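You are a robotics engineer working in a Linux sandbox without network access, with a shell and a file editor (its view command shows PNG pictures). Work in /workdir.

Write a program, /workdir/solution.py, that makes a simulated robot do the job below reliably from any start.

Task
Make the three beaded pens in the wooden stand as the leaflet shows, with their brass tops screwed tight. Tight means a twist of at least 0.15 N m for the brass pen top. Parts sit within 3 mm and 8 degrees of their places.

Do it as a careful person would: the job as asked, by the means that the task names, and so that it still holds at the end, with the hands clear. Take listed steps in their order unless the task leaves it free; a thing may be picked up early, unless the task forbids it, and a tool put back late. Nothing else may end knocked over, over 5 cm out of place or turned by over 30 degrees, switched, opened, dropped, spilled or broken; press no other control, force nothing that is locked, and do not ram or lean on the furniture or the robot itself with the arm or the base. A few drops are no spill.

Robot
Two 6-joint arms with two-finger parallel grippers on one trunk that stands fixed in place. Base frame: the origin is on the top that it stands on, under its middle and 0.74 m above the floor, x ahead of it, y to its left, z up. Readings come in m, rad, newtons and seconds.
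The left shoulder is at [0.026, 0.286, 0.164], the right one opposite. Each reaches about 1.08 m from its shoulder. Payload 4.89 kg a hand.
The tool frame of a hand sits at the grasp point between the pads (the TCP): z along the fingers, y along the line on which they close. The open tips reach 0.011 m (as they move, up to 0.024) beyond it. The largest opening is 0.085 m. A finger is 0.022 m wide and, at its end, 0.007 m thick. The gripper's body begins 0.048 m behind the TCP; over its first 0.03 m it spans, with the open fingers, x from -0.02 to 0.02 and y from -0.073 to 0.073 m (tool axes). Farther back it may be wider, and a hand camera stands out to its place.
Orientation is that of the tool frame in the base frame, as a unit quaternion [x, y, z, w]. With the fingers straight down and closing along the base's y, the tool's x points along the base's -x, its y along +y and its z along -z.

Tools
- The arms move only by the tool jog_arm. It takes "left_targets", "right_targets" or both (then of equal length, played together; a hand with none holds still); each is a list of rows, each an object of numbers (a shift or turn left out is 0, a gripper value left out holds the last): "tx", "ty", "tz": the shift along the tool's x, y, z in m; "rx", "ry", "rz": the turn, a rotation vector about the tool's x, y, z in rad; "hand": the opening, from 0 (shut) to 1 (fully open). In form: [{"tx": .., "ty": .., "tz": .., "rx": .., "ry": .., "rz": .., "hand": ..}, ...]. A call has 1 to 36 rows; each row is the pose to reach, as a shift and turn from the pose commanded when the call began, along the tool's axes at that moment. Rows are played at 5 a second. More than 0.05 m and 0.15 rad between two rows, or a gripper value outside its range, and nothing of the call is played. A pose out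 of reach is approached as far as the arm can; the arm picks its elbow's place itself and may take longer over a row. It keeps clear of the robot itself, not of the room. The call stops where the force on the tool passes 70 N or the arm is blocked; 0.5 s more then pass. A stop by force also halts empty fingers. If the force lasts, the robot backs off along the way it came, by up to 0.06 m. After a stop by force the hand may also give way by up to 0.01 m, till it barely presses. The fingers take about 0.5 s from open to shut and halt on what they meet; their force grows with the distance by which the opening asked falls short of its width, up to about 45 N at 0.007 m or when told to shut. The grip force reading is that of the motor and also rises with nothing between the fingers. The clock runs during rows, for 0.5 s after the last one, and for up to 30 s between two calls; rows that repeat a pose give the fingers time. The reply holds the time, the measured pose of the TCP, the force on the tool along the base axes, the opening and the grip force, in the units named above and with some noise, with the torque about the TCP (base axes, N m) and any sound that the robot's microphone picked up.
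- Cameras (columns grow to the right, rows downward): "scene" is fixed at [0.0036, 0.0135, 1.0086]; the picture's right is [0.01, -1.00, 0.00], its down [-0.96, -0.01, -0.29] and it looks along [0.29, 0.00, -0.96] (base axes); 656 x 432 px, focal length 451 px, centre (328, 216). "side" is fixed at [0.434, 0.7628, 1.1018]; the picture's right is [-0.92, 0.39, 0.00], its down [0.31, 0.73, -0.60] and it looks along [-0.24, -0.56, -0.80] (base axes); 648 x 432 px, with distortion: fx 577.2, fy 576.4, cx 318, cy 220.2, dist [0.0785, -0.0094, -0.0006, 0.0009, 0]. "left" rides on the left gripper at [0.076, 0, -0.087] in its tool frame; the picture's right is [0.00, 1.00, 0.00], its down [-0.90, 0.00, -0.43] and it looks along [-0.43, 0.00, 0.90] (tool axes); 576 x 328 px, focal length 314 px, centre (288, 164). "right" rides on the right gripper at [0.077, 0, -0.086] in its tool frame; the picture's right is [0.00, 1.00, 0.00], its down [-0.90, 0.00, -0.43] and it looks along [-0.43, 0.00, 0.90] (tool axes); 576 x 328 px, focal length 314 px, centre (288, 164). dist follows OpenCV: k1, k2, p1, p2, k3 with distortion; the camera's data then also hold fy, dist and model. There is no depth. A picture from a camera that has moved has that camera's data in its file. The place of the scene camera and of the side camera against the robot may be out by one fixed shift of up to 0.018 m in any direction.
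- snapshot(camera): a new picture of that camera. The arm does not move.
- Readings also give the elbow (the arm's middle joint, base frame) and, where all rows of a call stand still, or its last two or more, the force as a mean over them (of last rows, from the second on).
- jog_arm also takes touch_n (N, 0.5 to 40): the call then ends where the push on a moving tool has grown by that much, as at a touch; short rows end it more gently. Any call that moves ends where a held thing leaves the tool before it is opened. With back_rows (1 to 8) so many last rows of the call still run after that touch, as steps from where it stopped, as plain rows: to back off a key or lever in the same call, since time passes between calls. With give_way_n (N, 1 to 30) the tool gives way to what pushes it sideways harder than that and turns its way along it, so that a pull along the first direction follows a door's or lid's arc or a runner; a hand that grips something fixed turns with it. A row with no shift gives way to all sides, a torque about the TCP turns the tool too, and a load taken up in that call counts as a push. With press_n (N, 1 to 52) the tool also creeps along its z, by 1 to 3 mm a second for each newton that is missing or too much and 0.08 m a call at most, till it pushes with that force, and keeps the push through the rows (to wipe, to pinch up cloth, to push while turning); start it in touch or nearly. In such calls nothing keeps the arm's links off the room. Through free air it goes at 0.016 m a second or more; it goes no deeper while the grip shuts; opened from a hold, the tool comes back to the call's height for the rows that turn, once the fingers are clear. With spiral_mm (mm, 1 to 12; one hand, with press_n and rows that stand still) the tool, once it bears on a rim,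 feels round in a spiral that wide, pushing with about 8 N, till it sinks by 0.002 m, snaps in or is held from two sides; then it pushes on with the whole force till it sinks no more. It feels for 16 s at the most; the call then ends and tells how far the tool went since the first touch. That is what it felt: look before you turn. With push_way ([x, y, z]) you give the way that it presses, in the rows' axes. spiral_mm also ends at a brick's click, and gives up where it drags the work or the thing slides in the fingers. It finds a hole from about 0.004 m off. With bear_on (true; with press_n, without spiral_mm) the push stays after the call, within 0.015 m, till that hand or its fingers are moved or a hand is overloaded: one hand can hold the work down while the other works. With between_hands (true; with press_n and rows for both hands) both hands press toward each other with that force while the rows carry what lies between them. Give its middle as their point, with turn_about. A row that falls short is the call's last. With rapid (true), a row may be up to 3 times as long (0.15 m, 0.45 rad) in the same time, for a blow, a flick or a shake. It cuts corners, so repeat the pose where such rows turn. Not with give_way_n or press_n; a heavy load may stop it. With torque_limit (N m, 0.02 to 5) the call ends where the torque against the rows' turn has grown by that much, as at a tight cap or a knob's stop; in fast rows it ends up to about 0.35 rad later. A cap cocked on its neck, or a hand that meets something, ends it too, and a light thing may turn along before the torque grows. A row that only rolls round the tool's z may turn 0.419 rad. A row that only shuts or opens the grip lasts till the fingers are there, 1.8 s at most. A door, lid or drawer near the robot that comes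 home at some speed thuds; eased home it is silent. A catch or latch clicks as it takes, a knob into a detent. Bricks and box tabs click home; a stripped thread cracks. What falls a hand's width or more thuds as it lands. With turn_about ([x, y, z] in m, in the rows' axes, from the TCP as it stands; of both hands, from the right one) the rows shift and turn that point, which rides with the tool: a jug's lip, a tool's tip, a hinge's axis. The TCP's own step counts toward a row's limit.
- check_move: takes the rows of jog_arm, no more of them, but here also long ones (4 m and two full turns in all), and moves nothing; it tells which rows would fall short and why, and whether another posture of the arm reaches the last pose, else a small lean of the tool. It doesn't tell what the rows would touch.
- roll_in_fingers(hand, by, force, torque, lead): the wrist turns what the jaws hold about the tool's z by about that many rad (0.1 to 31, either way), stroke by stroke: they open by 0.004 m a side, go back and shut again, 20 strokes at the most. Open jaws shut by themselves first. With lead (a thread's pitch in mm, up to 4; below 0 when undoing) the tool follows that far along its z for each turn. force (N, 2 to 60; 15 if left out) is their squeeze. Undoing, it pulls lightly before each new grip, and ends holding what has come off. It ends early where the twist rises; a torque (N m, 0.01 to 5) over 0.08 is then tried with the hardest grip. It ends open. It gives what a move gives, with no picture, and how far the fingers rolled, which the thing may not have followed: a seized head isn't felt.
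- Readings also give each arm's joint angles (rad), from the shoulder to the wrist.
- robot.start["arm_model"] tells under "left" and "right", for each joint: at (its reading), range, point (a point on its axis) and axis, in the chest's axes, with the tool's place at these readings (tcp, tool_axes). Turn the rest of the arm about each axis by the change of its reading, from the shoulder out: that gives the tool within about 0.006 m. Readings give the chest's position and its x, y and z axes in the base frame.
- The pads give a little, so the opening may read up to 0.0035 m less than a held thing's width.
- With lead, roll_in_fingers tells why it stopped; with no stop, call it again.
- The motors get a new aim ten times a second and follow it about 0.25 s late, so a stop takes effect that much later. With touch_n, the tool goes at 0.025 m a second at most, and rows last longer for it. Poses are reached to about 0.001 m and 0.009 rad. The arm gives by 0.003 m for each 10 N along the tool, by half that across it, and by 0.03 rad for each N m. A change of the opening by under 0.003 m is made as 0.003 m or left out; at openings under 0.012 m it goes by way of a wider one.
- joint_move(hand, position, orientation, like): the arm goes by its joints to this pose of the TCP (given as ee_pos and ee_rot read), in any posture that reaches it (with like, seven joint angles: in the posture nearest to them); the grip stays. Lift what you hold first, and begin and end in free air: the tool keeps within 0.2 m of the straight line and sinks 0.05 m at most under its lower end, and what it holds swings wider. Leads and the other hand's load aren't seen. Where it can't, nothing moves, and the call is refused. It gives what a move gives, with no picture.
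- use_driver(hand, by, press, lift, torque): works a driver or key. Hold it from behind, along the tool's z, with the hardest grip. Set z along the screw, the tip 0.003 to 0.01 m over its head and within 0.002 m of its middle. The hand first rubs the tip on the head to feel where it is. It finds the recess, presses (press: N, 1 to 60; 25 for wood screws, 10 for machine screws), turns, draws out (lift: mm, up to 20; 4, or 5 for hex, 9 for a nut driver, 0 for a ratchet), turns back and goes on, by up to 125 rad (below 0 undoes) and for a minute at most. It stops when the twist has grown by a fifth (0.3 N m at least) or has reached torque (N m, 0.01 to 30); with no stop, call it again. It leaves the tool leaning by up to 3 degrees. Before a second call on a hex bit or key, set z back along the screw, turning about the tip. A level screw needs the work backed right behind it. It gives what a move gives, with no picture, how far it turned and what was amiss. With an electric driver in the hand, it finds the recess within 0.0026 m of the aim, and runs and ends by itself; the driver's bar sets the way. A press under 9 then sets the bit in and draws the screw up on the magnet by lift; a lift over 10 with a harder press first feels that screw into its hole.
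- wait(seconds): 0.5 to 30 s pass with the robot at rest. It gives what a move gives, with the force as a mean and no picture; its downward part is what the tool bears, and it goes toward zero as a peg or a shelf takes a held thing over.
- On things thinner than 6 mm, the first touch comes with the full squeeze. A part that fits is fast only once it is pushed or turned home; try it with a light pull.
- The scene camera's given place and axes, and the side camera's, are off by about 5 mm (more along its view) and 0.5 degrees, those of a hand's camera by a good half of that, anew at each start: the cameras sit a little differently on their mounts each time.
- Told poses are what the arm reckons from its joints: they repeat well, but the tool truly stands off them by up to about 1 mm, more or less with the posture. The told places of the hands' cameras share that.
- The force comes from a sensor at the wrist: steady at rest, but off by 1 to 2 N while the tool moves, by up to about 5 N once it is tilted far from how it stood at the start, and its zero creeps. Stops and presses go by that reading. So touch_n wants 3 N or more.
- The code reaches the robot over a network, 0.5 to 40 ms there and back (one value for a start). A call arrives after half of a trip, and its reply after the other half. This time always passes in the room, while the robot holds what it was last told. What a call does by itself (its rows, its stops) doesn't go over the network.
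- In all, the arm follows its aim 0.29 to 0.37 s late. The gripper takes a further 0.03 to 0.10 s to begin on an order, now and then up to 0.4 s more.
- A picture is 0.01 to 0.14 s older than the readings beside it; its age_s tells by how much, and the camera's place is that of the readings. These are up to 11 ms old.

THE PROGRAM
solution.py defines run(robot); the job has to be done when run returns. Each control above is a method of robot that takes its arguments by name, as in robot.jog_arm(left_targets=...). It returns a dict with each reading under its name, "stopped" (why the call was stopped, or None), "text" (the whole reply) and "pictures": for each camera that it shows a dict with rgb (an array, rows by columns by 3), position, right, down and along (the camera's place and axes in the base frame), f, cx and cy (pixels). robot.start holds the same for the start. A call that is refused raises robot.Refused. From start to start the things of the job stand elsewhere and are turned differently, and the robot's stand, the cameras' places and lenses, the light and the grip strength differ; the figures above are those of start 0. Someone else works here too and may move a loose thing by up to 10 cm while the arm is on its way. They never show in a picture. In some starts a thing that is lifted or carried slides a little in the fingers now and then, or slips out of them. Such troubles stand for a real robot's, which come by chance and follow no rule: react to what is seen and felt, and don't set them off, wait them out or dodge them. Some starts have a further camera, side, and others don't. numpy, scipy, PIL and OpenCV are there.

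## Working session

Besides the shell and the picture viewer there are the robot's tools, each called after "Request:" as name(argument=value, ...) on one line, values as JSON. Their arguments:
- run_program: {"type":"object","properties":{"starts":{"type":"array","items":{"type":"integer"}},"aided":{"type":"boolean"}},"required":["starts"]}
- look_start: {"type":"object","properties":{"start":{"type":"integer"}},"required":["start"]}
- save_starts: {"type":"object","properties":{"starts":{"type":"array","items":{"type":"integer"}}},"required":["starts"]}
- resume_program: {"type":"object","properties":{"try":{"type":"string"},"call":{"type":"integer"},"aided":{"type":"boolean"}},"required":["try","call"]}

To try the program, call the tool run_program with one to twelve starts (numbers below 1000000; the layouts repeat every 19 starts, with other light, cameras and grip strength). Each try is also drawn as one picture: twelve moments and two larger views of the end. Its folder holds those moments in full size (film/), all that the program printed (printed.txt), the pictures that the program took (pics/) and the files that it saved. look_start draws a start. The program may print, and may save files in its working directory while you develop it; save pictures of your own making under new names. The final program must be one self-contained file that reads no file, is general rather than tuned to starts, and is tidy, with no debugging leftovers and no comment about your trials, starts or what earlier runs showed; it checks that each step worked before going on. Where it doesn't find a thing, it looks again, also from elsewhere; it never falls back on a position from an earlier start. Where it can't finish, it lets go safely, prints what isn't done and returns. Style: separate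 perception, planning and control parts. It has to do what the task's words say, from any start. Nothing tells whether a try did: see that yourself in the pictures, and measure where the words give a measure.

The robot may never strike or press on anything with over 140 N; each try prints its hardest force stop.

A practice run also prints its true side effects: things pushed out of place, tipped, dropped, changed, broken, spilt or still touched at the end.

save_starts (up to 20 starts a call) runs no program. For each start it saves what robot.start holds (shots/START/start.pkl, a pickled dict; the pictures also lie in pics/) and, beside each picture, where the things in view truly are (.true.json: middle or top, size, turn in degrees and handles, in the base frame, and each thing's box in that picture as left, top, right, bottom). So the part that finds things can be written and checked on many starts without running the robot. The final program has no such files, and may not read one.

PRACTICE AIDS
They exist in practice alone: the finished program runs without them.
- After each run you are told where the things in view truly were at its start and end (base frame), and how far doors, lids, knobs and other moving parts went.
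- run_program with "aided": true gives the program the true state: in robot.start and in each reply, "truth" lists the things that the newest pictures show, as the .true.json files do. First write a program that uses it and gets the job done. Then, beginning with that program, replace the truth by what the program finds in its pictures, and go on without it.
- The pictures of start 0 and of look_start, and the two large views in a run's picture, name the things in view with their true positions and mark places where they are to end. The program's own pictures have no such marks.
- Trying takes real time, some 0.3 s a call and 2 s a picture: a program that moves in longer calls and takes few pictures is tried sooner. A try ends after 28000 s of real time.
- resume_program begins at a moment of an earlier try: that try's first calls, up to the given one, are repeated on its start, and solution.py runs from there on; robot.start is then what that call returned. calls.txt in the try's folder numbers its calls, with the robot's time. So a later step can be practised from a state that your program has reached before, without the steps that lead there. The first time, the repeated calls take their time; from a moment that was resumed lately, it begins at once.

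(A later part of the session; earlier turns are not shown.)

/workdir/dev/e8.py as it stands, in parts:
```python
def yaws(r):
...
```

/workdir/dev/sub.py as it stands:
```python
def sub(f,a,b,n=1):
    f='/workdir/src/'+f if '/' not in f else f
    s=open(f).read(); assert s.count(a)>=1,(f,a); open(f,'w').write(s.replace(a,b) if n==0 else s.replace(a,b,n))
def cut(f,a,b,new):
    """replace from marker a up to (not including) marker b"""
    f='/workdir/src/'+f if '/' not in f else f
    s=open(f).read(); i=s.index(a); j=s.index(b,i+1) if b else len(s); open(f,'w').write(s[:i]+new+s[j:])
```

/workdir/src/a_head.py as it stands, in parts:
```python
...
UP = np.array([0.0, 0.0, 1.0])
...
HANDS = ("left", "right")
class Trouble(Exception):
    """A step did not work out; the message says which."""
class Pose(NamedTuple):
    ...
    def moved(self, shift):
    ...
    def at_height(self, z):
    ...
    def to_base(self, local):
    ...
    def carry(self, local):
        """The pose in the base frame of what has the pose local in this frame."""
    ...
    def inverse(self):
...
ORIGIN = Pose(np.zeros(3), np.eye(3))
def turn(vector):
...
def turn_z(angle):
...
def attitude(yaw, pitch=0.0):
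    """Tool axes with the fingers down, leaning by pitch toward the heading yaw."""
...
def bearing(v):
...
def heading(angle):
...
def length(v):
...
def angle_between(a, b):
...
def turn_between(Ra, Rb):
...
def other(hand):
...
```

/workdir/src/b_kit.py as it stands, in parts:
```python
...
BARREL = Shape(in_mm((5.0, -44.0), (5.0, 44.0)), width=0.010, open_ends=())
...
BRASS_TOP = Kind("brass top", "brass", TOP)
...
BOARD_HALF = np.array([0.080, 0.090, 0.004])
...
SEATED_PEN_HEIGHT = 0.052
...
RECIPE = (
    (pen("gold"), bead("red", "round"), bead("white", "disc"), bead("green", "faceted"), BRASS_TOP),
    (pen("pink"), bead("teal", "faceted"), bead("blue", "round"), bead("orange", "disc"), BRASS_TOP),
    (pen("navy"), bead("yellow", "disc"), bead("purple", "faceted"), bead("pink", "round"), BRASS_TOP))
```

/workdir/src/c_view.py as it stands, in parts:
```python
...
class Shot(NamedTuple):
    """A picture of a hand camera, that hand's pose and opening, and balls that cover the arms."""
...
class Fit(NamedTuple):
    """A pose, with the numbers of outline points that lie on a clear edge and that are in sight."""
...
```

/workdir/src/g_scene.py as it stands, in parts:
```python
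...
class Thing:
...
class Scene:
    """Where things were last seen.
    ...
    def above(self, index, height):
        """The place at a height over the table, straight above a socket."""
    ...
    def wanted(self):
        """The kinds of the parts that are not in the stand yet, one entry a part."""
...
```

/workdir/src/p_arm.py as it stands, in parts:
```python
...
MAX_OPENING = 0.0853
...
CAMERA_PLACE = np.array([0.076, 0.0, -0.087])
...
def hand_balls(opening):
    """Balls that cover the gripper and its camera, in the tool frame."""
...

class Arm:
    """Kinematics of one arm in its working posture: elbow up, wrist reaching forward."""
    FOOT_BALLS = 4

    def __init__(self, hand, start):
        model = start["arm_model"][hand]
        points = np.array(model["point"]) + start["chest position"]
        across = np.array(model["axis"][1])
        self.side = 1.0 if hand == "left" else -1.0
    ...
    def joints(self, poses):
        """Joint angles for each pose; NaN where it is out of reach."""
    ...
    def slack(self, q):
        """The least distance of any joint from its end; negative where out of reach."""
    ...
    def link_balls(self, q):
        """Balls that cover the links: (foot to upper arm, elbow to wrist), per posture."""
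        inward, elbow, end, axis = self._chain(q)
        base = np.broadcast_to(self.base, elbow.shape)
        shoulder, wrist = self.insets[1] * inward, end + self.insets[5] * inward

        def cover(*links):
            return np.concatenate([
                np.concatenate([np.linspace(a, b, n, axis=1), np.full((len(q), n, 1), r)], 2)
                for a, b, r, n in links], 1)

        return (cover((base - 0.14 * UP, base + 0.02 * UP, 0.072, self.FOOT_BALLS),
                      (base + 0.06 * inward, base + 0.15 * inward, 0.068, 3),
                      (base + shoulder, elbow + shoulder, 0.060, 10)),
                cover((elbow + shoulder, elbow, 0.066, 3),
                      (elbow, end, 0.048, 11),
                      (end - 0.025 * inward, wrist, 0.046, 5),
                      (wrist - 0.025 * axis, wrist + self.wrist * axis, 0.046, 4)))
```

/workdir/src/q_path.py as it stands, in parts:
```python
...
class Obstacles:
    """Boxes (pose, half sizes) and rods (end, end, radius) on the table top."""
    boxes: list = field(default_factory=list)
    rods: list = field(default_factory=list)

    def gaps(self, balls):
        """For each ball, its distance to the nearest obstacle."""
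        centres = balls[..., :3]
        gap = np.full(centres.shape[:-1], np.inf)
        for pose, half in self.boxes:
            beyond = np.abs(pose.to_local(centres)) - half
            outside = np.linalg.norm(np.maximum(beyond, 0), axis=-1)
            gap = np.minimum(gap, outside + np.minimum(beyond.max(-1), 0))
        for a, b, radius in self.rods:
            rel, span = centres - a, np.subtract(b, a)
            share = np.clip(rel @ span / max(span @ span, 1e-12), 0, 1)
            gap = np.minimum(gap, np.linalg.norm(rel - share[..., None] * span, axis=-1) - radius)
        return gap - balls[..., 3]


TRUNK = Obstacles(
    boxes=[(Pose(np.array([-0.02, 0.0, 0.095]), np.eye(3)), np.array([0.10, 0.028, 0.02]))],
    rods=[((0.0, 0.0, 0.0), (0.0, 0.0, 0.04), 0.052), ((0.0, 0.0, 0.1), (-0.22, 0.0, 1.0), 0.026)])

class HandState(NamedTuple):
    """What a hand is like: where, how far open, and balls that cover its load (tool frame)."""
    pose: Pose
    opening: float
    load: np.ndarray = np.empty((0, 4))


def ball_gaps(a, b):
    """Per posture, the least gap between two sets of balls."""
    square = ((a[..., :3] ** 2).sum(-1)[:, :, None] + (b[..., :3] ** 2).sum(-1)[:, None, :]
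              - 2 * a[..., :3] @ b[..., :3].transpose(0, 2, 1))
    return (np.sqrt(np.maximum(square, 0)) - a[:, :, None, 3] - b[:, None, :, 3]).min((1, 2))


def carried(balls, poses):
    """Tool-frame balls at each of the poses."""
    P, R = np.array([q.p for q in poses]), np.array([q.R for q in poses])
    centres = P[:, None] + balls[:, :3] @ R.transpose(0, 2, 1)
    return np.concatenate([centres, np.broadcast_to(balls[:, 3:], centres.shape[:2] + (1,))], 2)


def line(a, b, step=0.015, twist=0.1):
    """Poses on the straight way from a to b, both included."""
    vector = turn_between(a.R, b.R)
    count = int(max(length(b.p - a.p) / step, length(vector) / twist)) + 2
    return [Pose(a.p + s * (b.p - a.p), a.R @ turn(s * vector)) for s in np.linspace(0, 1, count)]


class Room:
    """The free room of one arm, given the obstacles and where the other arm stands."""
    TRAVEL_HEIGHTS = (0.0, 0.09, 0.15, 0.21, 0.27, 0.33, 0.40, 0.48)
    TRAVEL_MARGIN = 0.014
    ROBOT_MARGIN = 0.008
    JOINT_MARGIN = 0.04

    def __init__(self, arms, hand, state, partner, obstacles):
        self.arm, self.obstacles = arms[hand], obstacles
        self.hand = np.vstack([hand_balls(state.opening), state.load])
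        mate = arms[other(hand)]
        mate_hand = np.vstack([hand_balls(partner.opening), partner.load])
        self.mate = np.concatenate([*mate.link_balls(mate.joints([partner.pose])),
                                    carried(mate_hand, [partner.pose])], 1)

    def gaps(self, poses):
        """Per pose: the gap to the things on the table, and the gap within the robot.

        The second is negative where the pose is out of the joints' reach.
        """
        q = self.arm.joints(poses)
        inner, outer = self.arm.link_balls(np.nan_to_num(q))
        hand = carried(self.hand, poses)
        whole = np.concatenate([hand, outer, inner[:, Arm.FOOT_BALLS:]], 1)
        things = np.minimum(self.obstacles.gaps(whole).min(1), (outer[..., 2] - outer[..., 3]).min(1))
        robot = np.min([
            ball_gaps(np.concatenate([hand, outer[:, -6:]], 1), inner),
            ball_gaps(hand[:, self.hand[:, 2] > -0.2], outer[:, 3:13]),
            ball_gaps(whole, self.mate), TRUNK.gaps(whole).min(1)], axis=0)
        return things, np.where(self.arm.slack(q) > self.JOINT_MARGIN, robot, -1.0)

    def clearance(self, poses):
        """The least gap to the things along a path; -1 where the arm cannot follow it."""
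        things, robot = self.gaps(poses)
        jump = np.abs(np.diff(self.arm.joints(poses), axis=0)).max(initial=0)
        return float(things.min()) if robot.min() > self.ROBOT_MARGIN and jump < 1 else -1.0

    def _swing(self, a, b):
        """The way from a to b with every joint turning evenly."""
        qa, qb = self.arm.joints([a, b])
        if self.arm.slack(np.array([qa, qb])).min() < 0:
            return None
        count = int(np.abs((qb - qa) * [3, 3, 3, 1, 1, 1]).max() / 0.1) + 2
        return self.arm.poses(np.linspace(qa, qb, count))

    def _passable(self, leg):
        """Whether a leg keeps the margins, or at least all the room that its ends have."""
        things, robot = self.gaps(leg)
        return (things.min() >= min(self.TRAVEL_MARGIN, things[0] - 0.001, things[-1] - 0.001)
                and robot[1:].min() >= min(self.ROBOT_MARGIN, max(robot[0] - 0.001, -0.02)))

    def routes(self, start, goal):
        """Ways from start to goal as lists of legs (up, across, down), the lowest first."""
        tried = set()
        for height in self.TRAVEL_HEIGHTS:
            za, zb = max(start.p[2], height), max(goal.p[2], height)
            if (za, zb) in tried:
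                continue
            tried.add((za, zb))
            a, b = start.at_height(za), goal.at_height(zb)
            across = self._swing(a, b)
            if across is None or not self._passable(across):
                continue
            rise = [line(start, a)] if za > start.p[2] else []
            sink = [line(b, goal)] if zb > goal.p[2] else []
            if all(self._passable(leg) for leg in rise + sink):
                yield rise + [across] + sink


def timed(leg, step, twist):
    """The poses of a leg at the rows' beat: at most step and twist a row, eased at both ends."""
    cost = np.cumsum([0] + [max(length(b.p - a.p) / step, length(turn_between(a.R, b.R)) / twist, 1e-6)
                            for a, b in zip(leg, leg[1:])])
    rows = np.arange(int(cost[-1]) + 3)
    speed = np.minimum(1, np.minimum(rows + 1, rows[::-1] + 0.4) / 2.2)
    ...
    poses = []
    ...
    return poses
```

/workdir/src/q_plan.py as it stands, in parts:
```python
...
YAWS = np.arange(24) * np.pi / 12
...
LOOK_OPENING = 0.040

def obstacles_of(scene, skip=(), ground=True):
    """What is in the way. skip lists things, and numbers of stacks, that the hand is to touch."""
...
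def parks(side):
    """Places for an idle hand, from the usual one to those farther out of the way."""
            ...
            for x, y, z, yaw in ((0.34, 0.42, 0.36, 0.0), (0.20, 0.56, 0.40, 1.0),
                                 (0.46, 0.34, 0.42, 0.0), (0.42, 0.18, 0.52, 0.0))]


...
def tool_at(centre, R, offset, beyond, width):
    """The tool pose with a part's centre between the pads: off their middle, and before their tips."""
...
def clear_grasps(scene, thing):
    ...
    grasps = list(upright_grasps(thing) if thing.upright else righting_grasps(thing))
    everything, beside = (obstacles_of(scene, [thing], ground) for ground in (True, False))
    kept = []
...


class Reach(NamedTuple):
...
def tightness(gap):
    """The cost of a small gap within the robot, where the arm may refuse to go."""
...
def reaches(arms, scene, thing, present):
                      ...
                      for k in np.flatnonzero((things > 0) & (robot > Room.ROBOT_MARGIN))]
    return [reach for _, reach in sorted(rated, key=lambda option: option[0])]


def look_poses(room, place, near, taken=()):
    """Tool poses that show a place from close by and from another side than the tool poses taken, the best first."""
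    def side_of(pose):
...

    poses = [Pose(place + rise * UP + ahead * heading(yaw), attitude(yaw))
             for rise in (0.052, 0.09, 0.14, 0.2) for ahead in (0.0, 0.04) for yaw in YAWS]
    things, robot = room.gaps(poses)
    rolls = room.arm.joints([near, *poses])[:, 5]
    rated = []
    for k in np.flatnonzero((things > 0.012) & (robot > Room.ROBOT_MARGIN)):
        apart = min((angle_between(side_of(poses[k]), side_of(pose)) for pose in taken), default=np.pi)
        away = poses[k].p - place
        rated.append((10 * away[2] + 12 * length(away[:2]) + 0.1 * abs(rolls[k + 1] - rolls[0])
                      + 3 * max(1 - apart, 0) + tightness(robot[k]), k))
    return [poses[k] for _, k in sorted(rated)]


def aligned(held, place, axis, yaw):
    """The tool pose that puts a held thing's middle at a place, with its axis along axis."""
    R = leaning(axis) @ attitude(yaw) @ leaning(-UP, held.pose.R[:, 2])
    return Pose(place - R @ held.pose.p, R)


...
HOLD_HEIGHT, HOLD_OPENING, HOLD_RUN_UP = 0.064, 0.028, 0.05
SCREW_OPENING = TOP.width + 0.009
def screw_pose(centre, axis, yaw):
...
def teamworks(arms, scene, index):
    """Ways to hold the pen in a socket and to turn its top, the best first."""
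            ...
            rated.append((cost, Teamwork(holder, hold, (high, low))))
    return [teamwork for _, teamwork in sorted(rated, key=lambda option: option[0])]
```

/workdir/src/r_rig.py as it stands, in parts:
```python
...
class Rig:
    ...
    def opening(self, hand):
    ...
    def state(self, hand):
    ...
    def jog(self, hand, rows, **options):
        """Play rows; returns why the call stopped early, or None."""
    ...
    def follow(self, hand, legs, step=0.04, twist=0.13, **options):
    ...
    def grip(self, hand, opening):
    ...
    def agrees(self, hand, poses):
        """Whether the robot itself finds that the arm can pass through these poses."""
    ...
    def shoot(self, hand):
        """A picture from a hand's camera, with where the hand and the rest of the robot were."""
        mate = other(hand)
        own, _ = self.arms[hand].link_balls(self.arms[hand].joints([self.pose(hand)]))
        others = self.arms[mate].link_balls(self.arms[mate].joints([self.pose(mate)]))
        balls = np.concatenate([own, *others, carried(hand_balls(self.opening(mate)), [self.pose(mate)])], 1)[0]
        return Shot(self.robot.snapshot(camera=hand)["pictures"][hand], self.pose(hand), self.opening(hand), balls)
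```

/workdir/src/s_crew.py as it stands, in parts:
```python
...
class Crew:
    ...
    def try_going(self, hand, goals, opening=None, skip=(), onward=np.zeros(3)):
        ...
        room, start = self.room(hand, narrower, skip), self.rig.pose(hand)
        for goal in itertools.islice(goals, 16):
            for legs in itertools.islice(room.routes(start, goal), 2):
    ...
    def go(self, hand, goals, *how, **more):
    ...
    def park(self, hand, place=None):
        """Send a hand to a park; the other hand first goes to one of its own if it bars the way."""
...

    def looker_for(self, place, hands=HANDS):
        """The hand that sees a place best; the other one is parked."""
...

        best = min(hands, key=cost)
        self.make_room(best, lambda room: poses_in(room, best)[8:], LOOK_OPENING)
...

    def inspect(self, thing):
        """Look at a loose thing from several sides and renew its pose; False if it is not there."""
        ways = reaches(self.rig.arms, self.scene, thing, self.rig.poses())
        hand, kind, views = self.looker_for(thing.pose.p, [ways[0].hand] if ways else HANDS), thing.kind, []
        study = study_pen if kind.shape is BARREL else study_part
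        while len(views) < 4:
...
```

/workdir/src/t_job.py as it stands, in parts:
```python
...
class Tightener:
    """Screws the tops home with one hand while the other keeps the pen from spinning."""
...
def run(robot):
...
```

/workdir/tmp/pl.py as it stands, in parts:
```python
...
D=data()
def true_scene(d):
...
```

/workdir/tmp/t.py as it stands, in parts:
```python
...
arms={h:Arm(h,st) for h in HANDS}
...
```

```bash
cd /workdir && cat > tmp/ed1.py <<'E'
import sys; sys.path.insert(0,'dev')
from sub import *
cut('q_path.py','class Room:','def timed(','''class Room:
    """The free room of one arm, given the obstacles and where the other arm stands."""
    TRAVEL_HEIGHTS = (0.0, 0.09, 0.15, 0.21, 0.27, 0.33, 0.40, 0.48)
    TRAVEL_MARGIN = 0.014
    ROBOT_MARGIN = 0.008
    STOPS = np.array(list(itertools.product((0.22, 0.30, 0.38, 0.46), np.linspace(-0.4, 0.4, 9), (0.12, 0.20, 0.30))))

    def __init__(self, arms, hand, state, partner, obstacles):
        self.arm, self.obstacles = arms[hand], obstacles
        self.hand = np.vstack([hand_balls(state.opening), state.load])
        self.mate = arms[other(hand)].balls(partner)

    def gaps(self, poses):
        """Per pose: the gap to the things on the table, and the gap within the robot.

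        The second is also small near the ends of the joints, and negative beyond them.
        """
        q = self.arm.joints(poses)
        inner, outer = self.arm.link_balls(np.nan_to_num(q))
        hand = carried(self.hand, poses)
        whole = np.concatenate([hand, outer, inner[:, Arm.FOOT_BALLS:]], 1)
        things = np.minimum(self.obstacles.gaps(whole).min(1), (outer[..., 2] - outer[..., 3]).min(1))
        return things, np.min([
            ball_gaps(np.concatenate([hand, outer[:, -6:]], 1), inner),
            ball_gaps(hand[:, self.hand[:, 2] > -0.2], outer[:, 3:13]),
            ball_gaps(whole, self.mate), TRUNK.gaps(whole).min(1), 0.4 * (self.arm.slack(q) - 0.02)], axis=0)

    def sights(self, poses, place):
        """Per pose, by how much the camera's line of sight to a place clears the robot and other things."""
        cameras = carried(np.array([[*CAMERA_PLACE, 0.0]]), poses)
        rays = cameras + np.linspace(0.1, 0.9, 17)[:, None] * ([*place, 0.0] - cameras)
        inner, _ = self.arm.link_balls(self.arm.joints(poses))
        fingers = carried(self.hand[self.hand[:, 2] > -0.06], poses)
        beside = np.linalg.norm(rays[..., :2] - place[:2], axis=-1) > 0.025
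        return np.min([ball_gaps(rays, inner), ball_gaps(rays, self.mate), 2 * ball_gaps(rays, fingers),
                       np.where(beside, self.obstacles.gaps(rays), np.inf).min(1)], axis=0)

    def clearance(self, poses):
        """The least gap to the things along a path; -1 where the arm cannot follow it."""
        things, robot = self.gaps(poses)
        jump = np.abs(np.diff(self.arm.joints(poses), axis=0)).max(initial=0)
        return float(things.min()) if robot.min() > self.ROBOT_MARGIN and jump < 1 else -1.0

    def _swing(self, a, b):
        """The way from a to b with every joint turning evenly."""
        qa, qb = self.arm.joints([a, b])
        if self.arm.slack(np.array([qa, qb])).min() < 0:
            return None
        count = int(np.abs((qb - qa) * [3, 3, 3, 1, 1, 1]).max() / 0.1) + 2
        return self.arm.poses(np.linspace(qa, qb, count))

    def routes(self, start, goal):
        """Ways from start to goal as lists of legs (up, across, down), the lowest first.

        Going up and down, the arm need only keep the room that it has at the start and the goal.
        """
        things, robot = self.gaps([start, goal])
        if things[1] < 0 or robot[1] < self.ROBOT_MARGIN:
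            return
        rising, sinking = np.minimum(things - 0.001, self.TRAVEL_MARGIN)
        own = np.clip(robot.min() - 0.004, -0.02, 2 * self.ROBOT_MARGIN)

        def keeps(leg, margin):
            return leg is not None and (np.min(self.gaps(leg), axis=1) >= [margin, own]).all()

        for za, zb in dict.fromkeys((max(start.p[2], z), max(goal.p[2], z)) for z in self.TRAVEL_HEIGHTS):
            a, b = start.at_height(za), goal.at_height(zb)
            rise = [line(start, a)] if za > start.p[2] else []
            sink = [line(b, goal)] if zb > goal.p[2] else []
            if not (all(keeps(leg, rising) for leg in rise) and all(keeps(leg, sinking) for leg in sink)):
                return
            if keeps(across := self._swing(a, b), self.TRAVEL_MARGIN):
                yield rise + [across] + sink

    def detours(self, start, goal):
        """Ways from start to goal by one stop in the open, the shortest first."""
        stops = [Pose(p, R) for p in self.STOPS for R in (start.R, goal.R)]
        roomy = np.min(self.gaps(stops), axis=0) > 0.025
        stops = sorted(itertools.compress(stops, roomy),
                       key=lambda stop: length(stop.p - start.p) ** 2 + length(stop.p - goal.p) ** 2)
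        for stop in stops[:80] if self.clearance([goal]) > 0 else ():
            out = next(self.routes(start, stop), None)
            if out and (on := next(self.routes(stop, goal), None)):
                yield out + on


''')
# move HandState / carried before Arm
cut('q_path.py','class HandState(NamedTuple):','def ball_gaps(','')
cut('q_path.py','def carried(balls, poses):','def line(','')
sub('p_arm.py','class Arm:','''def carried(balls, poses):
    """Tool-frame balls at each of the poses."""
    P, R = np.array([q.p for q in poses]), np.array([q.R for q in poses])
    centres = P[:, None] + balls[:, :3] @ R.transpose(0, 2, 1)
    return np.concatenate([centres, np.broadcast_to(balls[:, 3:], centres.shape[:2] + (1,))], 2)


class HandState(NamedTuple):
    """What a hand is like: where, how far open, and balls that cover its load (tool frame)."""
    pose: Pose
    opening: float
    load: np.ndarray = np.empty((0, 4))


class Arm:''')
sub('p_arm.py','''(wrist - 0.025 * axis, wrist + self.wrist * axis, 0.046, 4)))
''','''(wrist - 0.025 * axis, wrist + self.wrist * axis, 0.046, 4)))

    def balls(self, state):
        """Balls that cover the whole arm, with its hand and load, in one posture."""
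        hand = carried(np.vstack([hand_balls(state.opening), state.load]), [state.pose])
        return np.concatenate([*self.link_balls(self.joints([state.pose])), hand], 1)
''')
cut('r_rig.py','        mate = other(hand)\n        own, _','        return Shot(','''        own, _ = self.arms[hand].link_balls(self.arms[hand].joints([self.pose(hand)]))
        balls = np.concatenate([own, self.arms[other(hand)].balls(self.state(other(hand)))], 1)[0]
''')
sub('q_plan.py','''(0.46, 0.34, 0.42, 0.0), (0.42, 0.18, 0.52, 0.0))]''','''(0.46, 0.34, 0.42, 0.0), (0.42, 0.17, 0.58, 0.0), (0.40, 0.03, 0.60, -0.5))]''')
cut('q_plan.py','    poses = [Pose(place + rise * UP + ahead','def aligned(','''    poses = [Pose(place + rise * UP + ahead * heading(yaw), attitude(yaw))
             for rise in (0.052, 0.09, 0.14, 0.2) for ahead in (0.0, 0.04, -0.04) for yaw in YAWS]
    things, robot = room.gaps(poses)
    free = (things > Room.TRAVEL_MARGIN) & (robot > Room.ROBOT_MARGIN)
    poses, rated = list(itertools.compress(poses, free)), []
    if not poses:
        return []
    rolls = room.arm.joints([near, *poses])[:, 5]
    for pose, roll, gap, sight in zip(poses, rolls[1:], robot[free], room.sights(poses, place)):
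        apart = min((angle_between(side_of(pose), side_of(before)) for before in taken), default=np.pi)
        away = pose.p - place
        if sight > 0.003:
            rated.append((10 * away[2] + 12 * length(away[:2]) + 0.1 * abs(roll - rolls[0])
                          + 3 * max(1 - apart, 0) + tightness(gap) + 3 * max(1 - sight / 0.015, 0), pose))
    return best_first(rated)


''')
sub('q_plan.py','''def obstacles_of(''','''def best_first(rated):
    """The options of (cost, option) pairs, the cheapest first."""
    return [option for _, option in sorted(rated, key=lambda pair: pair[0])]


def obstacles_of(''')
sub('q_plan.py','return [reach for _, reach in sorted(rated, key=lambda option: option[0])]','return best_first(rated)')
sub('q_plan.py','return [teamwork for _, teamwork in sorted(rated, key=lambda option: option[0])]','return best_first(rated)')
cut('s_crew.py','        for goal in itertools.islice(goals, 16):','    def go(','''        ways = ((goal, legs) for search, count in ((room.routes, 16), (room.detours, 2))
                for goal in goals[:count] for legs in itertools.islice(search(start, goal), 2))
        for goal, legs in ways:
            if not self.rig.agrees(hand, [pose for leg in legs for pose in leg] + line(goal, goal.moved(onward))):
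                continue
            if stopped := self.rig.follow(hand, legs, opening=narrower):
                raise Trouble(f"the {hand} arm was stopped on its way: {stopped}")
            if opening and opening > self.rig.opening(hand) + 0.003:
                self.rig.grip(hand, opening)
            return goal
        return None

''')
sub('s_crew.py','''        hand, kind, views = self.looker_for(thing.pose.p, [ways[0].hand] if ways else HANDS), thing.kind, []
''','''        hand, kind, views = ways[0].hand if ways else self.looker_for(thing.pose.p), thing.kind, []
        if ways:
            self.park(other(hand), ways[0].park)
''')
sub('s_crew.py','def looker_for(self, place, hands=HANDS):','def looker_for(self, place):')
sub('s_crew.py','best = min(hands, key=cost)','best = min(HANDS, key=cost)')
E
python3 tmp/ed1.py && cat > dev/mock.py <<'E'
"""kinematic mock: runs the whole job on a true scene without physics or pictures. usage: mock.py [-j jitter] [-v] layouts..."""
import sys,time,traceback; sys.path.insert(0,'/workdir/tmp'); sys.path.insert(0,'/workdir/dev')
import lib, pl
from lib import *
G=vars(lib)
VERB='-v' in sys.argv
class FV:
    def __init__(s,shot,lens): s.hand=shot.hand; s.shot=shot; s.camera=shot.hand.carry(Pose(CAMERA_PLACE,np.eye(3)))
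    def hide(s,b): pass
class Mock:
    class Refused(Exception): pass
    def __init__(s,d,world):
        s.w=world; s.start=d['start']; s.arms={h:Arm(h,s.start) for h in HANDS}; s.r=dict(s.start); s.calls=s.rows=s.no=s.pics=0; s.notes=[]; s.inhand={h:None for h in HANDS}
    def pose(s,h): return Pose(np.array(s.r[h+'_ee_pos'],float),Rotation.from_quat(s.r[h+'_ee_rot']).as_matrix())
    def path(s,kw):
        h='left' if 'left_targets' in kw else 'right'; rows=kw[h+'_targets']; p=s.pose(h)
        return h,rows,[p.carry(Pose(np.array([r.get(k,0.) for k in('tx','ty','tz')]),turn([r.get(k,0.) for k in('rx','ry','rz')]))) for r in rows]
    def room(s,h,ob=Obstacles()): return Room(s.arms,h,HandState(ORIGIN,s.r[h+'_opening']),HandState(s.pose(other(h)),s.r[other(h)+'_opening']),ob)
    def check_move(s,**kw):
        h,rows,P=s.path(kw); s.calls+=1; g=s.room(h).gaps(P)[1]; bad=(g<min(0.013,g[0]-.001)).any(); s.no+=bad
        return {'text':'fall short' if bad else 'ok'}
    def snapshot(s,camera): s.calls+=1; s.pics+=1; return {'pictures':{camera:None}}
    def jog_arm(s,**kw):
        h,rows,P=s.path(kw); s.calls+=1; s.rows+=len(rows)+2.5
        assert len(rows)<=36
        for a,b in zip([s.pose(h)]+P,P):
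            t=turn_between(a.R,b.R); roll=length(t[:2])<1e-3 and length(a.p-b.p)<.002
            if length(a.p-b.p)>.05 or length(t)>(.419 if roll else .15): s.notes.append('STEP')
        g=s.room(h).gaps(P)[1].min()
        if g<.008: s.notes.append('robot%.0f@%d'%(g*1000,s.calls))
        s.r=dict(s.r); s.r[h+'_ee_pos']=P[-1].p; s.r[h+'_ee_rot']=Rotation.from_matrix(P[-1].R).as_quat()
        q=s.arms[h].joints(P[-1:])[0]; s.r[h+'_joint angles']=list(q)
        for r in rows:
            if 'hand' in r:
                o=r['hand']*MAX_OPENING
                if o==0:
                    c=P[-1].to_base([0,0,.018]); near=[t for t in s.w.loose if length((t.pose.to_base(UP*.03*(t.kind.shape is BARREL))-c))<.03]
                    if near:
                        t=min(near,key=lambda t:length(t.pose.p-c)); s.w.loose.remove(t); o=t.kind.shape.width; s.inhand[h]=Thing(t.kind,P[-1].inverse().carry(t.pose))
                    else: o=.016 if c[2]>.12 else .01
                elif s.inhand[h]:
                    t=s.inhand[h]; s.inhand[h]=None; T=Thing(t.kind,P[-1].carry(t.pose))
                    if T.pose.p[2]<.035:
                        if T.tilt<.6 or (T.tilt>2.6 and T.kind is not BRASS_TOP): T.pose=Pose(T.pose.p,np.eye(3))
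                        s.w.loose.append(T)
                s.r[h+'_opening']=o
        s.r['stopped']=None
        if VERB: print('  ',s.calls,h,len(rows),(P[-1].p*1000).round(),'yaw %.0f'%np.degrees(bearing(-P[-1].R[:,0])),'%.0f'%(1000*s.r[h+'_opening']))
        return s.r
M=[None]
def take_in(sc,views):
    w=M[0].w; sc.leaflet,sc.stand,sc.boards=w.leaflet,w.stand,w.boards
    sc.loose=[Thing(t.kind,Pose(t.pose.p,np.eye(3))) for t in w.loose if t.kind in sc.wanted()]
def study(views,kind,place):
    t=min((t for t in M[0].w.loose if t.kind==kind),key=lambda t:length(t.pose.p-place)); return Fit(t.pose,50,50)
G.update(View=FV,calibrate=lambda s:None,study_part=study,study_pen=study,mouth_seen=lambda *a:True,shift_of=lambda *a:np.zeros(3),
  study_held=lambda v,h:Fit(h.pose,50,50),study_rod=lambda v,so,st:Pose(np.array([*so[:2],SEATED_PEN_HEIGHT]),np.eye(3)),last_in_place=lambda *a:True,
  study_top=lambda v,so,st:Pose(np.array([*so[:2],.149]),np.eye(3)),barrel_aside=lambda *a:np.zeros(3))
Scene.take_in=take_in; Scene.mask=Scene.confirm_stand=Scene.refine_around=lambda *a:None; Scene.spot=lambda *a:[]
def screw(s,hand,start,span):
    s.rig.jog(hand,[{"rz":float(m)} for m in np.linspace(0,span,int(span/.36)+2)]); M[0].notes.append('s%.1f'%span); return .2
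Tightener.screw=screw
_T=Trouble.__init__
def tinit(s,m): _T(s,m); M[0].notes.append('['+m+'@%d]'%M[0].calls)
Trouble.__init__=tinit
_det=Room.detours
def det(s,a,b):
    M[0].notes.append('D')
    for x in _det(s,a,b): M[0].notes[-1]+='+'; yield x
Room.detours=det
def jitter(w,rng,arms):
    """move some loose beads/tops (and the stand) by up to 10 cm"""
    def far(): 
        a=rng.uniform(0,7); return heading(a)*rng.uniform(.04,.1)
    def ok(p,r,skip):
        ob=obstacles_of(w,skip,False); ob.rods+=TRUNK.rods+[(a.base*[1,1,0],a.base,.09) for a in arms.values()]
        ob.boxes+=[(b.pose,BOARD_HALF) for b in w.boards]+[(w.leaflet.moved([.1,0,0]),np.array([.1,.22,.1]))]
        return ob.gaps(np.array([[*p,r]]))[0]>.008 and p[0]>.1
    for t in list(w.loose):
        if t.kind.shape is BARREL or rng.random()>.5: continue
        for _ in range(20):
            p=(t.pose.p+far())*[1,1,0]+UP*t.kind.shape.half
            if ok(p,.012,[t]): t.pose=Pose(p,turn_z(rng.uniform(0,7))); break
if __name__=='__main__':
    args=[a for a in sys.argv[1:] if a!='-v']
    for a in args:
        k,_,seed=a.partition(':'); k=int(k); d=pl.D[k]; d['k']=k; w=pl.true_scene(d)
        M[0]=m=Mock(d,w); t0=time.time()
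        if seed: jitter(w,np.random.default_rng(int(seed)*100+k),m.arms)
        try: run(m)
        except Exception: traceback.print_exc()
        print(a,'calls',m.calls,'pics',m.pics,'t %.0f'%(m.rows/5),'no',m.no,'cpu %.0f'%(time.time()-t0),' '.join(m.notes)[:700],flush=True)
E
export OMP_NUM_THREADS=1 OPENBLAS_NUM_THREADS=1; (python3 dev/mock.py 4 2 > tmp/o1.txt 2>&1 &) ; python3 dev/mock.py 16 3; sleep 20; cat tmp/o1.txt
```

```text
16 calls 555 pics 117 t 782 no 2 cpu 172 D D+ D D [the right arm has no clear way@270] D D+ D D+ D s5.8 s5.8 robot7@528 s5.8 robot7@529
3 calls 563 pics 114 t 774 no 8 cpu 168 D D+ s5.5 s5.5 D++ s5.8
4 calls 563 pics 114 t 798 no 0 cpu 166 D D D+ D+ D+ D D+ D s5.8 s5.8 s5.8
2 calls 574 pics 114 t 813 no 8 cpu 170 D D D D+ s5.8 s5.0 s5.8
```

```bash
cd /workdir && export OMP_NUM_THREADS=1 OPENBLAS_NUM_THREADS=1; (python3 -m cProfile -o tmp/prof dev/mock.py 0 > tmp/o1.txt 2>&1 &) ; timeout 100 python3 -u dev/mock.py -v 16 | awk '$1>235 && $1<300'; sleep 75; cat tmp/o1.txt; python3 -c "
import pstats; pstats.Stats('tmp/prof').sort_stats('cumtime').print_stats(28)" | tail -34 | cut -c1-130
```

```text
   236 left 4 [189. -31. 182.] yaw -15 18
   237 left 4 [189. -31. 175.] yaw -15 18
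   238 left 20 [189. -31. 137.] yaw -15 18
   239 left 1 [189. -31. 137.] yaw -15 27
   240 left 8 [189. -31. 211.] yaw -15 27
   243 left 14 [339. 306.  59.] yaw 45 27
   244 left 1 [339. 306.  59.] yaw 45 40
   247 left 12 [339. 306.  59.] yaw 105 40
   250 left 5 [339. 306.  66.] yaw 97 40
   252 left 2 [339. 306.  60.] yaw 97 30
   253 left 12 [339. 306.  26.] yaw 97 30
   254 left 1 [339. 306.  26.] yaw 97 20
   255 left 7 [339. 306.  66.] yaw 97 20
   257 left 14 [256. -53. 233.] yaw 75 20
   260 left 15 [256. -53. 191.] yaw 15 20
   262 left 4 [256. -53. 180.] yaw 15 20
   263 left 4 [256. -53. 173.] yaw 15 20
   264 left 20 [256. -53. 131.] yaw 15 20
   265 left 1 [256. -53. 131.] yaw 15 29
   266 left 9 [256. -53. 209.] yaw 15 29
   269 left 24 [200. 560. 400.] yaw 57 29
   270 left 1 [200. 560. 400.] yaw 57 40
0 calls 548 pics 111 t 747 no 6 cpu 164 D D D s5.8 s1.3 D++ s5.8
   Ordered by: cumulative time
   List reduced from 2722 to 28 due to restriction <28>

   ncalls  tottime  percall  cumtime  percall filename:lineno(function)
    536/1    0.010    0.000  165.070  165.070 {built-in method builtins.exec}
        1    0.000    0.000  165.070  165.070 dev/mock.py:1(<module>)
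        1    0.000    0.000  163.770  163.770 lib:2254(run)
        1    0.001    0.001  163.649  163.649 lib:2223(work)
       15    0.001    0.000  146.822    9.788 lib:2054(add)
       15    0.000    0.000  134.681    8.979 lib:1976(fetch)
       30    0.104    0.003  118.836    3.961 lib:1500(reaches)
     3600   57.717    0.016  113.413    0.032 lib:1192(gaps)
     1713    0.666    0.000   75.160    0.044 lib:1238(gaps)
       30    0.284    0.009   75.051    2.502 lib:1461(clear_grasps)
       15    0.003    0.000   73.268    4.885 lib:1884(find)
       15    0.005    0.000   73.265    4.884 lib:1860(inspect)
       15    0.004    0.000   61.412    4.094 lib:1940(take)
       15    0.004    0.000   60.736    4.049 lib:1927(approach)
   319775   45.371    0.000   45.371    0.000 {method 'reduce' of 'numpy.ufunc' objects}
     5337   30.307    0.006   32.623    0.006 lib:1212(ball_gaps)
       57    0.012    0.000   25.283    0.444 lib:1807(look_at)
       66    0.226    0.003   22.752    0.345 lib:1515(look_poses)
        3    0.000    0.000   11.344    3.781 lib:2160(tighten)
      127    0.010    0.000   11.338    0.089 lib:1763(try_going)
       15    0.003    0.000   11.180    0.745 lib:1986(aim)
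    10833    0.037    0.000    9.991    0.001 {method 'max' of 'numpy.ndarray' objects}
       12    0.001    0.000    9.804    0.817 lib:2043(fit_on_rod)
        3    0.001    0.000    7.858    2.619 lib:2078(hold_barrel)
       84    0.006    0.000    7.046    0.084 lib:1780(go)
        3    0.020    0.007    6.235    2.078 lib:1605(teamworks)
```

```bash
cd /workdir && cat > tmp/ed2.py <<'E'
import sys; sys.path.insert(0,'dev')
from sub import *
cut('q_path.py','    def gaps(self, balls):','TRUNK =','''    FAR = 0.06

    def gaps(self, balls):
        """For each ball, its distance to the nearest obstacle, or FAR if that is less."""
        *centres, radii = balls.reshape(-1, 4).T
        centres, gap = np.array(centres), np.full(len(radii), self.FAR)
        for pose, half in self.boxes:
            beyond = np.abs(pose.R.T @ (centres - pose.p[:, None])) - half[:, None]
            outside = np.linalg.norm(np.maximum(beyond, 0), axis=0)
            gap = np.minimum(gap, outside + np.minimum(beyond.max(0), 0) - radii)
        low = np.flatnonzero(centres[2] - radii < self.FAR + max((max(a[2], b[2]) + r for a, b, r in self.rods), default=0))
        centres, radii = centres[:, low], radii[low]
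        for a, b, radius in self.rods:
            rel, span = centres - np.reshape(a, (3, 1)), np.subtract(b, a)
            rel -= np.outer(span, np.clip(span @ rel / max(span @ span, 1e-12), 0, 1))
            gap[low] = np.minimum(gap[low], np.sqrt(np.einsum("ij,ij->j", rel, rel)) - radius - radii)
        return gap.reshape(balls.shape[:-1])

    def around(self, place, reach):
        """Without the rods that stand farther than reach from a place."""
        return Obstacles(self.boxes, [(a, b, r) for a, b, r in self.rods
                                      if length((a + b)[:2] / 2 - place[:2]) - length((a - b)[:2]) / 2 < reach])


''')
sub('q_path.py','''    rods: list = field(default_factory=list)

    FAR''','''    rods: list = field(default_factory=list)
    FAR''')
cut('q_path.py','    square = ((a[','def line(','''    a, b = a.astype(np.float32), b.astype(np.float32)
    gaps = -2 * a[..., :3] @ b[..., :3].transpose(0, 2, 1)
    gaps += (a[..., :3] ** 2).sum(-1)[:, :, None] + (b[..., :3] ** 2).sum(-1)[:, None, :] + 1e-6
    return ((np.sqrt(gaps) - b[:, None, :, 3]).min(2) - a[..., 3]).min(1)


''')
sub('q_plan.py','everything, beside = (obstacles_of(scene, [thing], ground) for ground in (True, False))','everything, beside = (obstacles_of(scene, [thing], ground).around(thing.pose.p, 0.2) for ground in (True, False))')
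cut('s_crew.py','    def looker_for(','    def inspect(','''    def looker_for(self, place, planned=()):
        """Choose a hand that sees a place from many sides, and park the other one out of its way.

        planned lists pairs of a hand and the other one's park that are to be preferred.
        """
        arms, obstacles, counts = self.rig.arms, obstacles_of(self.scene), []
        hands = sorted(HANDS, key=lambda hand: (0.3 * length(self.rig.pose(hand).p - place) - arms[hand].side * place[1]
                                                + bool(self.rig.held[hand])))
        pairs = [*planned, *((hand, park) for hand in hands for park in parks(-arms[hand].side))]
        for hand, park in pairs:
            room = Room(arms, hand, HandState(ORIGIN, LOOK_OPENING), HandState(park, LOOK_OPENING), obstacles)
            counts.append(len(look_poses(room, place, self.rig.pose(hand))))
            if counts[-1] >= 60:
                break
        hand, park = pairs[np.argmax(counts)]
        self.park(other(hand), park)
        return hand

''')
sub('s_crew.py','''        hand, kind, views = ways[0].hand if ways else self.looker_for(thing.pose.p), thing.kind, []
        if ways:
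            self.park(other(hand), ways[0].park)
''','''        hand, kind, views = self.looker_for(thing.pose.p, [way[:2] for way in ways[:1]]), thing.kind, []
''')
E
python3 tmp/ed2.py; export OMP_NUM_THREADS=1 OPENBLAS_NUM_THREADS=1; (python3 -m cProfile -o tmp/prof dev/mock.py 16 > tmp/o1.txt 2>&1 &) ; python3 -u dev/mock.py -v 0 > tmp/o2.txt; sleep 15; cat tmp/o1.txt; tail -62 tmp/o2.txt | head -50;  python3 -c "
import pstats; pstats.Stats('tmp/prof').sort_stats('cumtime').print_stats(18)" | tail -16 | cut -c1-130
```

```text
   442 left 4 [ 198. -105.  173.] yaw -135 16
   443 left 10 [ 198. -105.  166.] yaw -135 16
   444 left 1 [ 198. -105.  166.] yaw -135 25
   445 left 6 [ 198. -105.  209.] yaw -135 25
   448 right 7 [ 340. -420.  360.] yaw 0 40
   450 left 24 [260.  63.  94.] yaw -135 25
   452 left 4 [254.  57.  89.] yaw -135 25
   453 left 13 [229.  32.  71.] yaw -135 25
   454 left 1 [229.  32.  71.] yaw -135 10
   456 right 17 [220.  23. 195.] yaw 45 40
   459 right 26 [220.  23. 195.] yaw -150 40
   462 right 6 [220.  23. 207.] yaw -135 25
   463 right 4 [220.  23. 197.] yaw -135 25
   464 right 10 [220.  23. 167.] yaw -135 25
   465 right 17 [220.  23. 167.] yaw -105 25
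   466 right 9 [220.  23. 227.] yaw -105 25
   468 right 18 [ 340. -420.  360.] yaw -0 25
   469 left 1 [229.  32.  71.] yaw -135 25
   470 left 9 [267.  69.  99.] yaw -135 25
   472 left 20 [260. -55. 101.] yaw 165 25
   474 left 4 [252. -53.  95.] yaw 165 25
   475 left 13 [221. -44.  72.] yaw 165 25
   476 left 1 [221. -44.  72.] yaw 165 10
   478 right 20 [209. -41. 195.] yaw -15 25
   479 right 1 [209. -41. 195.] yaw -15 40
   482 right 12 [209. -41. 233.] yaw 45 40
   487 right 8 [209. -41. 207.] yaw 15 25
   488 right 4 [209. -41. 197.] yaw 15 25
   489 right 10 [209. -41. 167.] yaw 15 25
   490 right 5 [209. -41. 167.] yaw -60 25
   491 right 9 [209. -41. 227.] yaw -60 25
   493 right 19 [ 340. -420.  360.] yaw -0 25
   494 left 1 [221. -44.  72.] yaw 165 25
   495 left 9 [268. -57. 106.] yaw 165 25
   497 left 19 [390. 174. 342.] yaw -107 25
   498 left 18 [340. 420. 360.] yaw 0 25
   499 left 1 [340. 420. 360.] yaw 0 40
   505 right 29 [ 247. -133.   94.] yaw 150 25
   507 right 4 [ 240. -129.   89.] yaw 150 25
   508 right 13 [ 209. -111.   71.] yaw 150 25
   509 right 1 [ 209. -111.   71.] yaw 150 10
   511 left 20 [ 198. -105.  195.] yaw -30 40
   514 left 26 [ 198. -105.  195.] yaw 165 40
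   517 left 22 [ 198. -105.  201.] yaw -39 25
   518 left 22 [ 198. -105.  207.] yaw 105 25
   519 left 4 [ 198. -105.  197.] yaw 105 25
   520 left 10 [ 198. -105.  167.] yaw 105 25
   521 left 17 [ 198. -105.  167.] yaw 135 25
   522 left 9 [ 198. -105.  227.] yaw 135 25
   524 left 34 [340. 420. 360.] yaw -0 25
       15    0.001    0.000  146.822    9.788 lib:2054(add)
       15    0.000    0.000  134.681    8.979 lib:1976(fetch)
       30    0.104    0.003  118.836    3.961 lib:1500(reaches)
     3600   57.717    0.016  113.413    0.032 lib:1192(gaps)
     1713    0.666    0.000   75.160    0.044 lib:1238(gaps)
       30    0.284    0.009   75.051    2.502 lib:1461(clear_grasps)
       15    0.003    0.000   73.268    4.885 lib:1884(find)
       15    0.005    0.000   73.265    4.884 lib:1860(inspect)
       15    0.004    0.000   61.412    4.094 lib:1940(take)
       15    0.004    0.000   60.736    4.049 lib:1927(approach)
   319775   45.371    0.000   45.371    0.000 {method 'reduce' of 'numpy.ufunc' objects}
     5337   30.307    0.006   32.623    0.006 lib:1212(ball_gaps)
       57    0.012    0.000   25.283    0.444 lib:1807(look_at)
```

```bash
cd /workdir && cat tmp/o1.txt; tail -1 tmp/o2.txt; python3 -c "
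import pstats; pstats.Stats('tmp/prof').sort_stats('cumtime').print_stats(18)" | tail -16 | cut -c1-130; cat > tmp/t.py <<'E'
import sys; sys.path.insert(0,'tmp'); sys.path.insert(0,'dev')
from pl import *
for k in map(int,sys.argv[1:]):
    d=D[k]; d['k']=k; sc=true_scene(d); arms={h:Arm(h,d['start']) for h in HANDS}; sc.loose=[]; sc.stacks=[list(p) for p in RECIPE]
    for i in range(3):
        T=teamworks(arms,sc,i); s=''
        for t in T[:6]:
            turner=other(t.holder); ob=obstacles_of(sc,[i]); aw=HandState(parks(arms[turner].side)[0],SCREW_OPENING)
            g1=Room(arms,t.holder,HandState(t.hold,HOLD_OPENING),aw,ob).gaps(line(t.hold,t.hold.moved(-.05*t.hold.R[:,2])))
            g2=Room(arms,turner,aw,HandState(t.hold,.01),ob).gaps([screw_pose(sc.above(i,.148),UP,y) for y in np.linspace(*t.yaws,12)])
            s+=' | %s y%.0f p%.0f sp%.1f g%.0f/%.0f %.0f/%.0f'%(t.holder[0],np.degrees(bearing(-t.hold.R[:,0])),np.degrees(angle_between(t.hold.R[:,2],-UP)),t.yaws[0]-t.yaws[1],*(1000*x.min() for x in (*g1,*g2)))
        print(k,i,len(T),s)
E
python3 tmp/t.py 0
```

```text
16 calls 550 pics 111 t 812 no 2 cpu 78 D D+ D D+ D D+ D D+ D D+ D s5.8 s5.8 robot7@523 s5.8 robot7@524
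0 calls 548 pics 111 t 747 no 6 cpu 54 D D D s5.8 s1.3 D++ s5.8
       15    0.001    0.000   69.102    4.607 lib:2065(add)
       15    0.000    0.000   60.190    4.013 lib:1987(fetch)
     2812    0.936    0.000   44.620    0.016 lib:1247(gaps)
       30    0.085    0.003   38.650    1.288 lib:1509(reaches)
     5813   24.669    0.004   37.771    0.006 lib:1193(gaps)
       15    0.003    0.000   36.000    2.400 lib:1895(find)
       15    0.006    0.000   35.997    2.400 lib:1873(inspect)
       15    0.003    0.000   24.189    1.613 lib:1951(take)
       15    0.004    0.000   23.543    1.570 lib:1938(approach)
      130    0.010    0.000   19.645    0.151 lib:1772(try_going)
       30    0.257    0.009   19.556    0.652 lib:1470(clear_grasps)
     8679   14.539    0.002   19.499    0.002 lib:1220(ball_gaps)
       57    0.012    0.000   18.156    0.319 lib:1816(look_at)
      256    0.006    0.000   14.687    0.057 lib:1777(<genexpr>)


0 0 11  | l y-135 p62 sp5.8 g8/60 26/17 | l y-120 p62 sp5.8 g8/60 26/17 | l y-105 p62 sp5.8 g4/11 26/17 | l y-150 p55 sp1.6 g8/60 26/10 | l y-120 p55 sp1.6 g8/60 26/10 | r y-150 p55 sp1.6 g8/18 26/10
0 1 2  | l y165 p55 sp1.6 g5/60 26/10 | r y165 p55 sp1.6 g5/60 26/10
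0 2 12  | r y-0 p62 sp5.8 g8/8 26/11 | r y150 p62 sp5.8 g4/60 26/17 | l y150 p55 sp1.6 g8/43 26/10 | l y165 p55 sp1.6 g8/60 26/10 | r y-0 p55 sp1.6 g8/15 26/10 | r y15 p55 sp1.6 g8/13 26/10
```

```bash
cd /workdir && grep -h "hold_barrel" runs/021*/log.txt runs/023_start13/log.txt; export OMP_NUM_THREADS=1 OPENBLAS_NUM_THREADS=1; cat > tmp/t2.py <<'E'
import sys; sys.path.insert(0,'tmp'); sys.path.insert(0,'dev')
from pl import *
d=D[0]; d['k']=0; sc=true_scene(d); arms={h:Arm(h,d['start']) for h in HANDS}; sc.loose=[]; sc.stacks=[list(p) for p in RECIPE]
for z in (.064,.060):
  for beyond in (.0105,.007):
    for pitch in (50,52,55,57,59,62,65):
        hold=tool_at(sc.above(1,z),attitude(np.radians(165),np.radians(pitch)),0,beyond,.01)
        ob=obstacles_of(sc,[1]); aw=HandState(parks(-1)[0],SCREW_OPENING)
        g1=Room(arms,'left',HandState(hold,HOLD_OPENING),aw,ob).gaps(line(hold,hold.moved(-.05*hold.R[:,2])))
        g2=Room(arms,'right',aw,HandState(hold,.01),ob).gaps([screw_pose(sc.above(1,.148),UP,y) for y in YAWS])
        print(z,beyond,pitch,'%.0f'%(1000*g1[0].min()),(g2[1]*1000).round().astype(int)[::2])
E
python3 tmp/t2.py
```

```text
  #460 t803 hold_barrel 
  #519 t929 hold_barrel 
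  #670 t1147 hold_barrel 
  #591 t1038 hold_barrel left span 5.8
  #662 t1178 hold_barrel left span 5.8
  #738 t1331 hold_barrel right span 5.8
0.064 0.0105 50 7 [14  1 -7 -7  1 14  0  1 -7 -7  1 14]
0.064 0.0105 52 8 [17  5 -3 -3  5 17  4  5 -3 -3  5 17]
0.064 0.0105 55 5 [23 10  3  3 10 23 10 10  3  3 10 23]
0.064 0.0105 57 -6 [27 14  7  7 14 27 13 14  7  7 14 27]
0.064 0.0105 59 -17 [30 18 11 11 18 30 18 18 11 11 18 30]
0.064 0.0105 62 -33 [34 23 17 17 23 34 25 23 17 17 23 34]
0.064 0.0105 65 -48 [39 29 23 23 29 39 34 29 23 23 29 39]
0.064 0.007 50 9 [15  2 -6 -6  2 15  3  2 -6 -6  2 15]
0.064 0.007 52 10 [19  6 -2 -2  6 19  7  6 -2 -2  6 19]
0.064 0.007 55 4 [24 11  4  4 11 24 13 11  4  4 11 24]
0.064 0.007 57 -7 [28 15  8  8 15 28 17 15  8  8 15 28]
0.064 0.007 59 -18 [32 19 12 12 19 32 21 19 12 12 19 32]
0.064 0.007 62 -34 [37 25 18 18 25 37 29 25 18 18 25 37]
0.064 0.007 65 -50 [42 30 24 24 30 42 37 30 24 24 30 42]
0.06 0.0105 50 4 [16  4 -3 -3  4 16 -2  4 -3 -3  4 16]
0.06 0.0105 52 4 [19  7  0  0  7 19  2  7  0  0  7 19]
0.06 0.0105 55 3 [24 13  6  6 13 24  7 13  6  6 13 24]
0.06 0.0105 57 -8 [27 16 10 10 16 27 11 16 10 10 16 27]
0.06 0.0105 59 -19 [30 20 14 14 20 30 16 20 14 14 20 30]
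0.06 0.0105 62 -35 [34 26 20 20 26 34 24 26 20 20 26 34]
0.06 0.0105 65 -50 [39 30 25 25 30 39 33 30 25 25 30 39]
0.06 0.007 50 6 [17  4 -3 -3  4 17  1  4 -3 -3  4 17]
0.06 0.007 52 6 [20  8  0  0  8 20  6  8  0  0  8 20]
0.06 0.007 55 2 [26 13  6  6 13 26 11 13  6  6 13 26]
0.06 0.007 57 -9 [30 17 10 10 17 30 15 17 10 10 17 30]
0.06 0.007 59 -20 [33 21 15 15 21 33 19 21 15 15 21 33]
0.06 0.007 62 -36 [37 27 21 21 27 37 27 27 21 21 27 37]
0.06 0.007 65 -52 [42 33 27 27 33 42 36 33 27 27 33 42]
```

```bash
cd /workdir && export OMP_NUM_THREADS=1 OPENBLAS_NUM_THREADS=1; (python3 dev/mock.py 1 5 6 7 8 9 10 > tmp/o1.txt 2>&1 &) ; python3 dev/mock.py 11 12 13 14 15 17 18 > tmp/o2.txt 2>&1; sleep 30; cat tmp/o1.txt tmp/o2.txt | cut -c1-420
```

```text
1 calls 532 pics 111 t 729 no 0 cpu 55 D D s5.8 s5.8 s5.8
5 calls 573 pics 114 t 816 no 2 cpu 66 D D+ D+ D D+ D D s5.8 s5.8 s5.8
6 calls 530 pics 111 t 713 no 4 cpu 60 D s5.5 s5.5 s5.8
Gave up: the left arm has no clear way.
Gave up: the right arm has no clear way.
Not done: place the teal faceted bead of socket 2.
Not done: place the yellow disc bead of socket 3.
Not done: place the white disc bead of socket 1.
Not done: place the blue round bead of socket 2.
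Not done: place the purple faceted bead of socket 3.
Not done: place the green faceted bead of socket 1.
Not done: place the orange disc bead of socket 2.
Not done: place the pink round bead of socket 3.
Not done: place the brass top of socket 1.
Not done: place the brass top of socket 2.
Not done: place the brass top of socket 3.
Not done: tighten the top of the gold pen.
Not done: tighten the top of the pink pen.
Not done: tighten the top of the navy pen.
Not done: check that the gold pen stands straight.
Not done: check that the pink pen stands straight.
Not done: check that the navy pen stands straight.
7 calls 151 pics 33 t 199 no 0 cpu 39 D D [the right arm has no clear way@148] robot-22@149 D D D [the left arm has no clear way@149] robot-37@150 D D [the right arm has no clear way@150] robot-39@151 D D D [the left arm has no clear way@151] D D [the right arm has no clear way@151] D D D [the left arm has no clear way@151] D D [the right arm has no clear way@151]
8 calls 541 pics 111 t 714 no 16 cpu 52 D s5.8 s4.7 s4.7
9 calls 573 pics 114 t 780 no 12 cpu 64 D+ D D+ D D D+ D++ s5.8 s5.8 s4.7
10 calls 547 pics 111 t 740 no 8 cpu 46 D+ D D s5.8 s5.8 s4.7
11 calls 538 pics 111 t 740 no 10 cpu 61 D D+ s5.8 s4.5 s5.8
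12 calls 553 pics 111 t 762 no 12 cpu 56 D D+ D D+ D s4.5 s5.8 s5.8
13 calls 599 pics 120 t 795 no 12 cpu 76 D s5.8 s5.5 s4.5
14 calls 529 pics 111 t 741 no 0 cpu 58 D+ D s5.8 s5.8 s5.8
15 calls 530 pics 111 t 699 no 10 cpu 51 s5.8 s4.7 s5.8
17 calls 522 pics 111 t 705 no 4 cpu 41 s5.5 s5.5 s5.8
18 calls 533 pics 111 t 719 no 4 cpu 42 D s5.8 s5.5 s5.5
```

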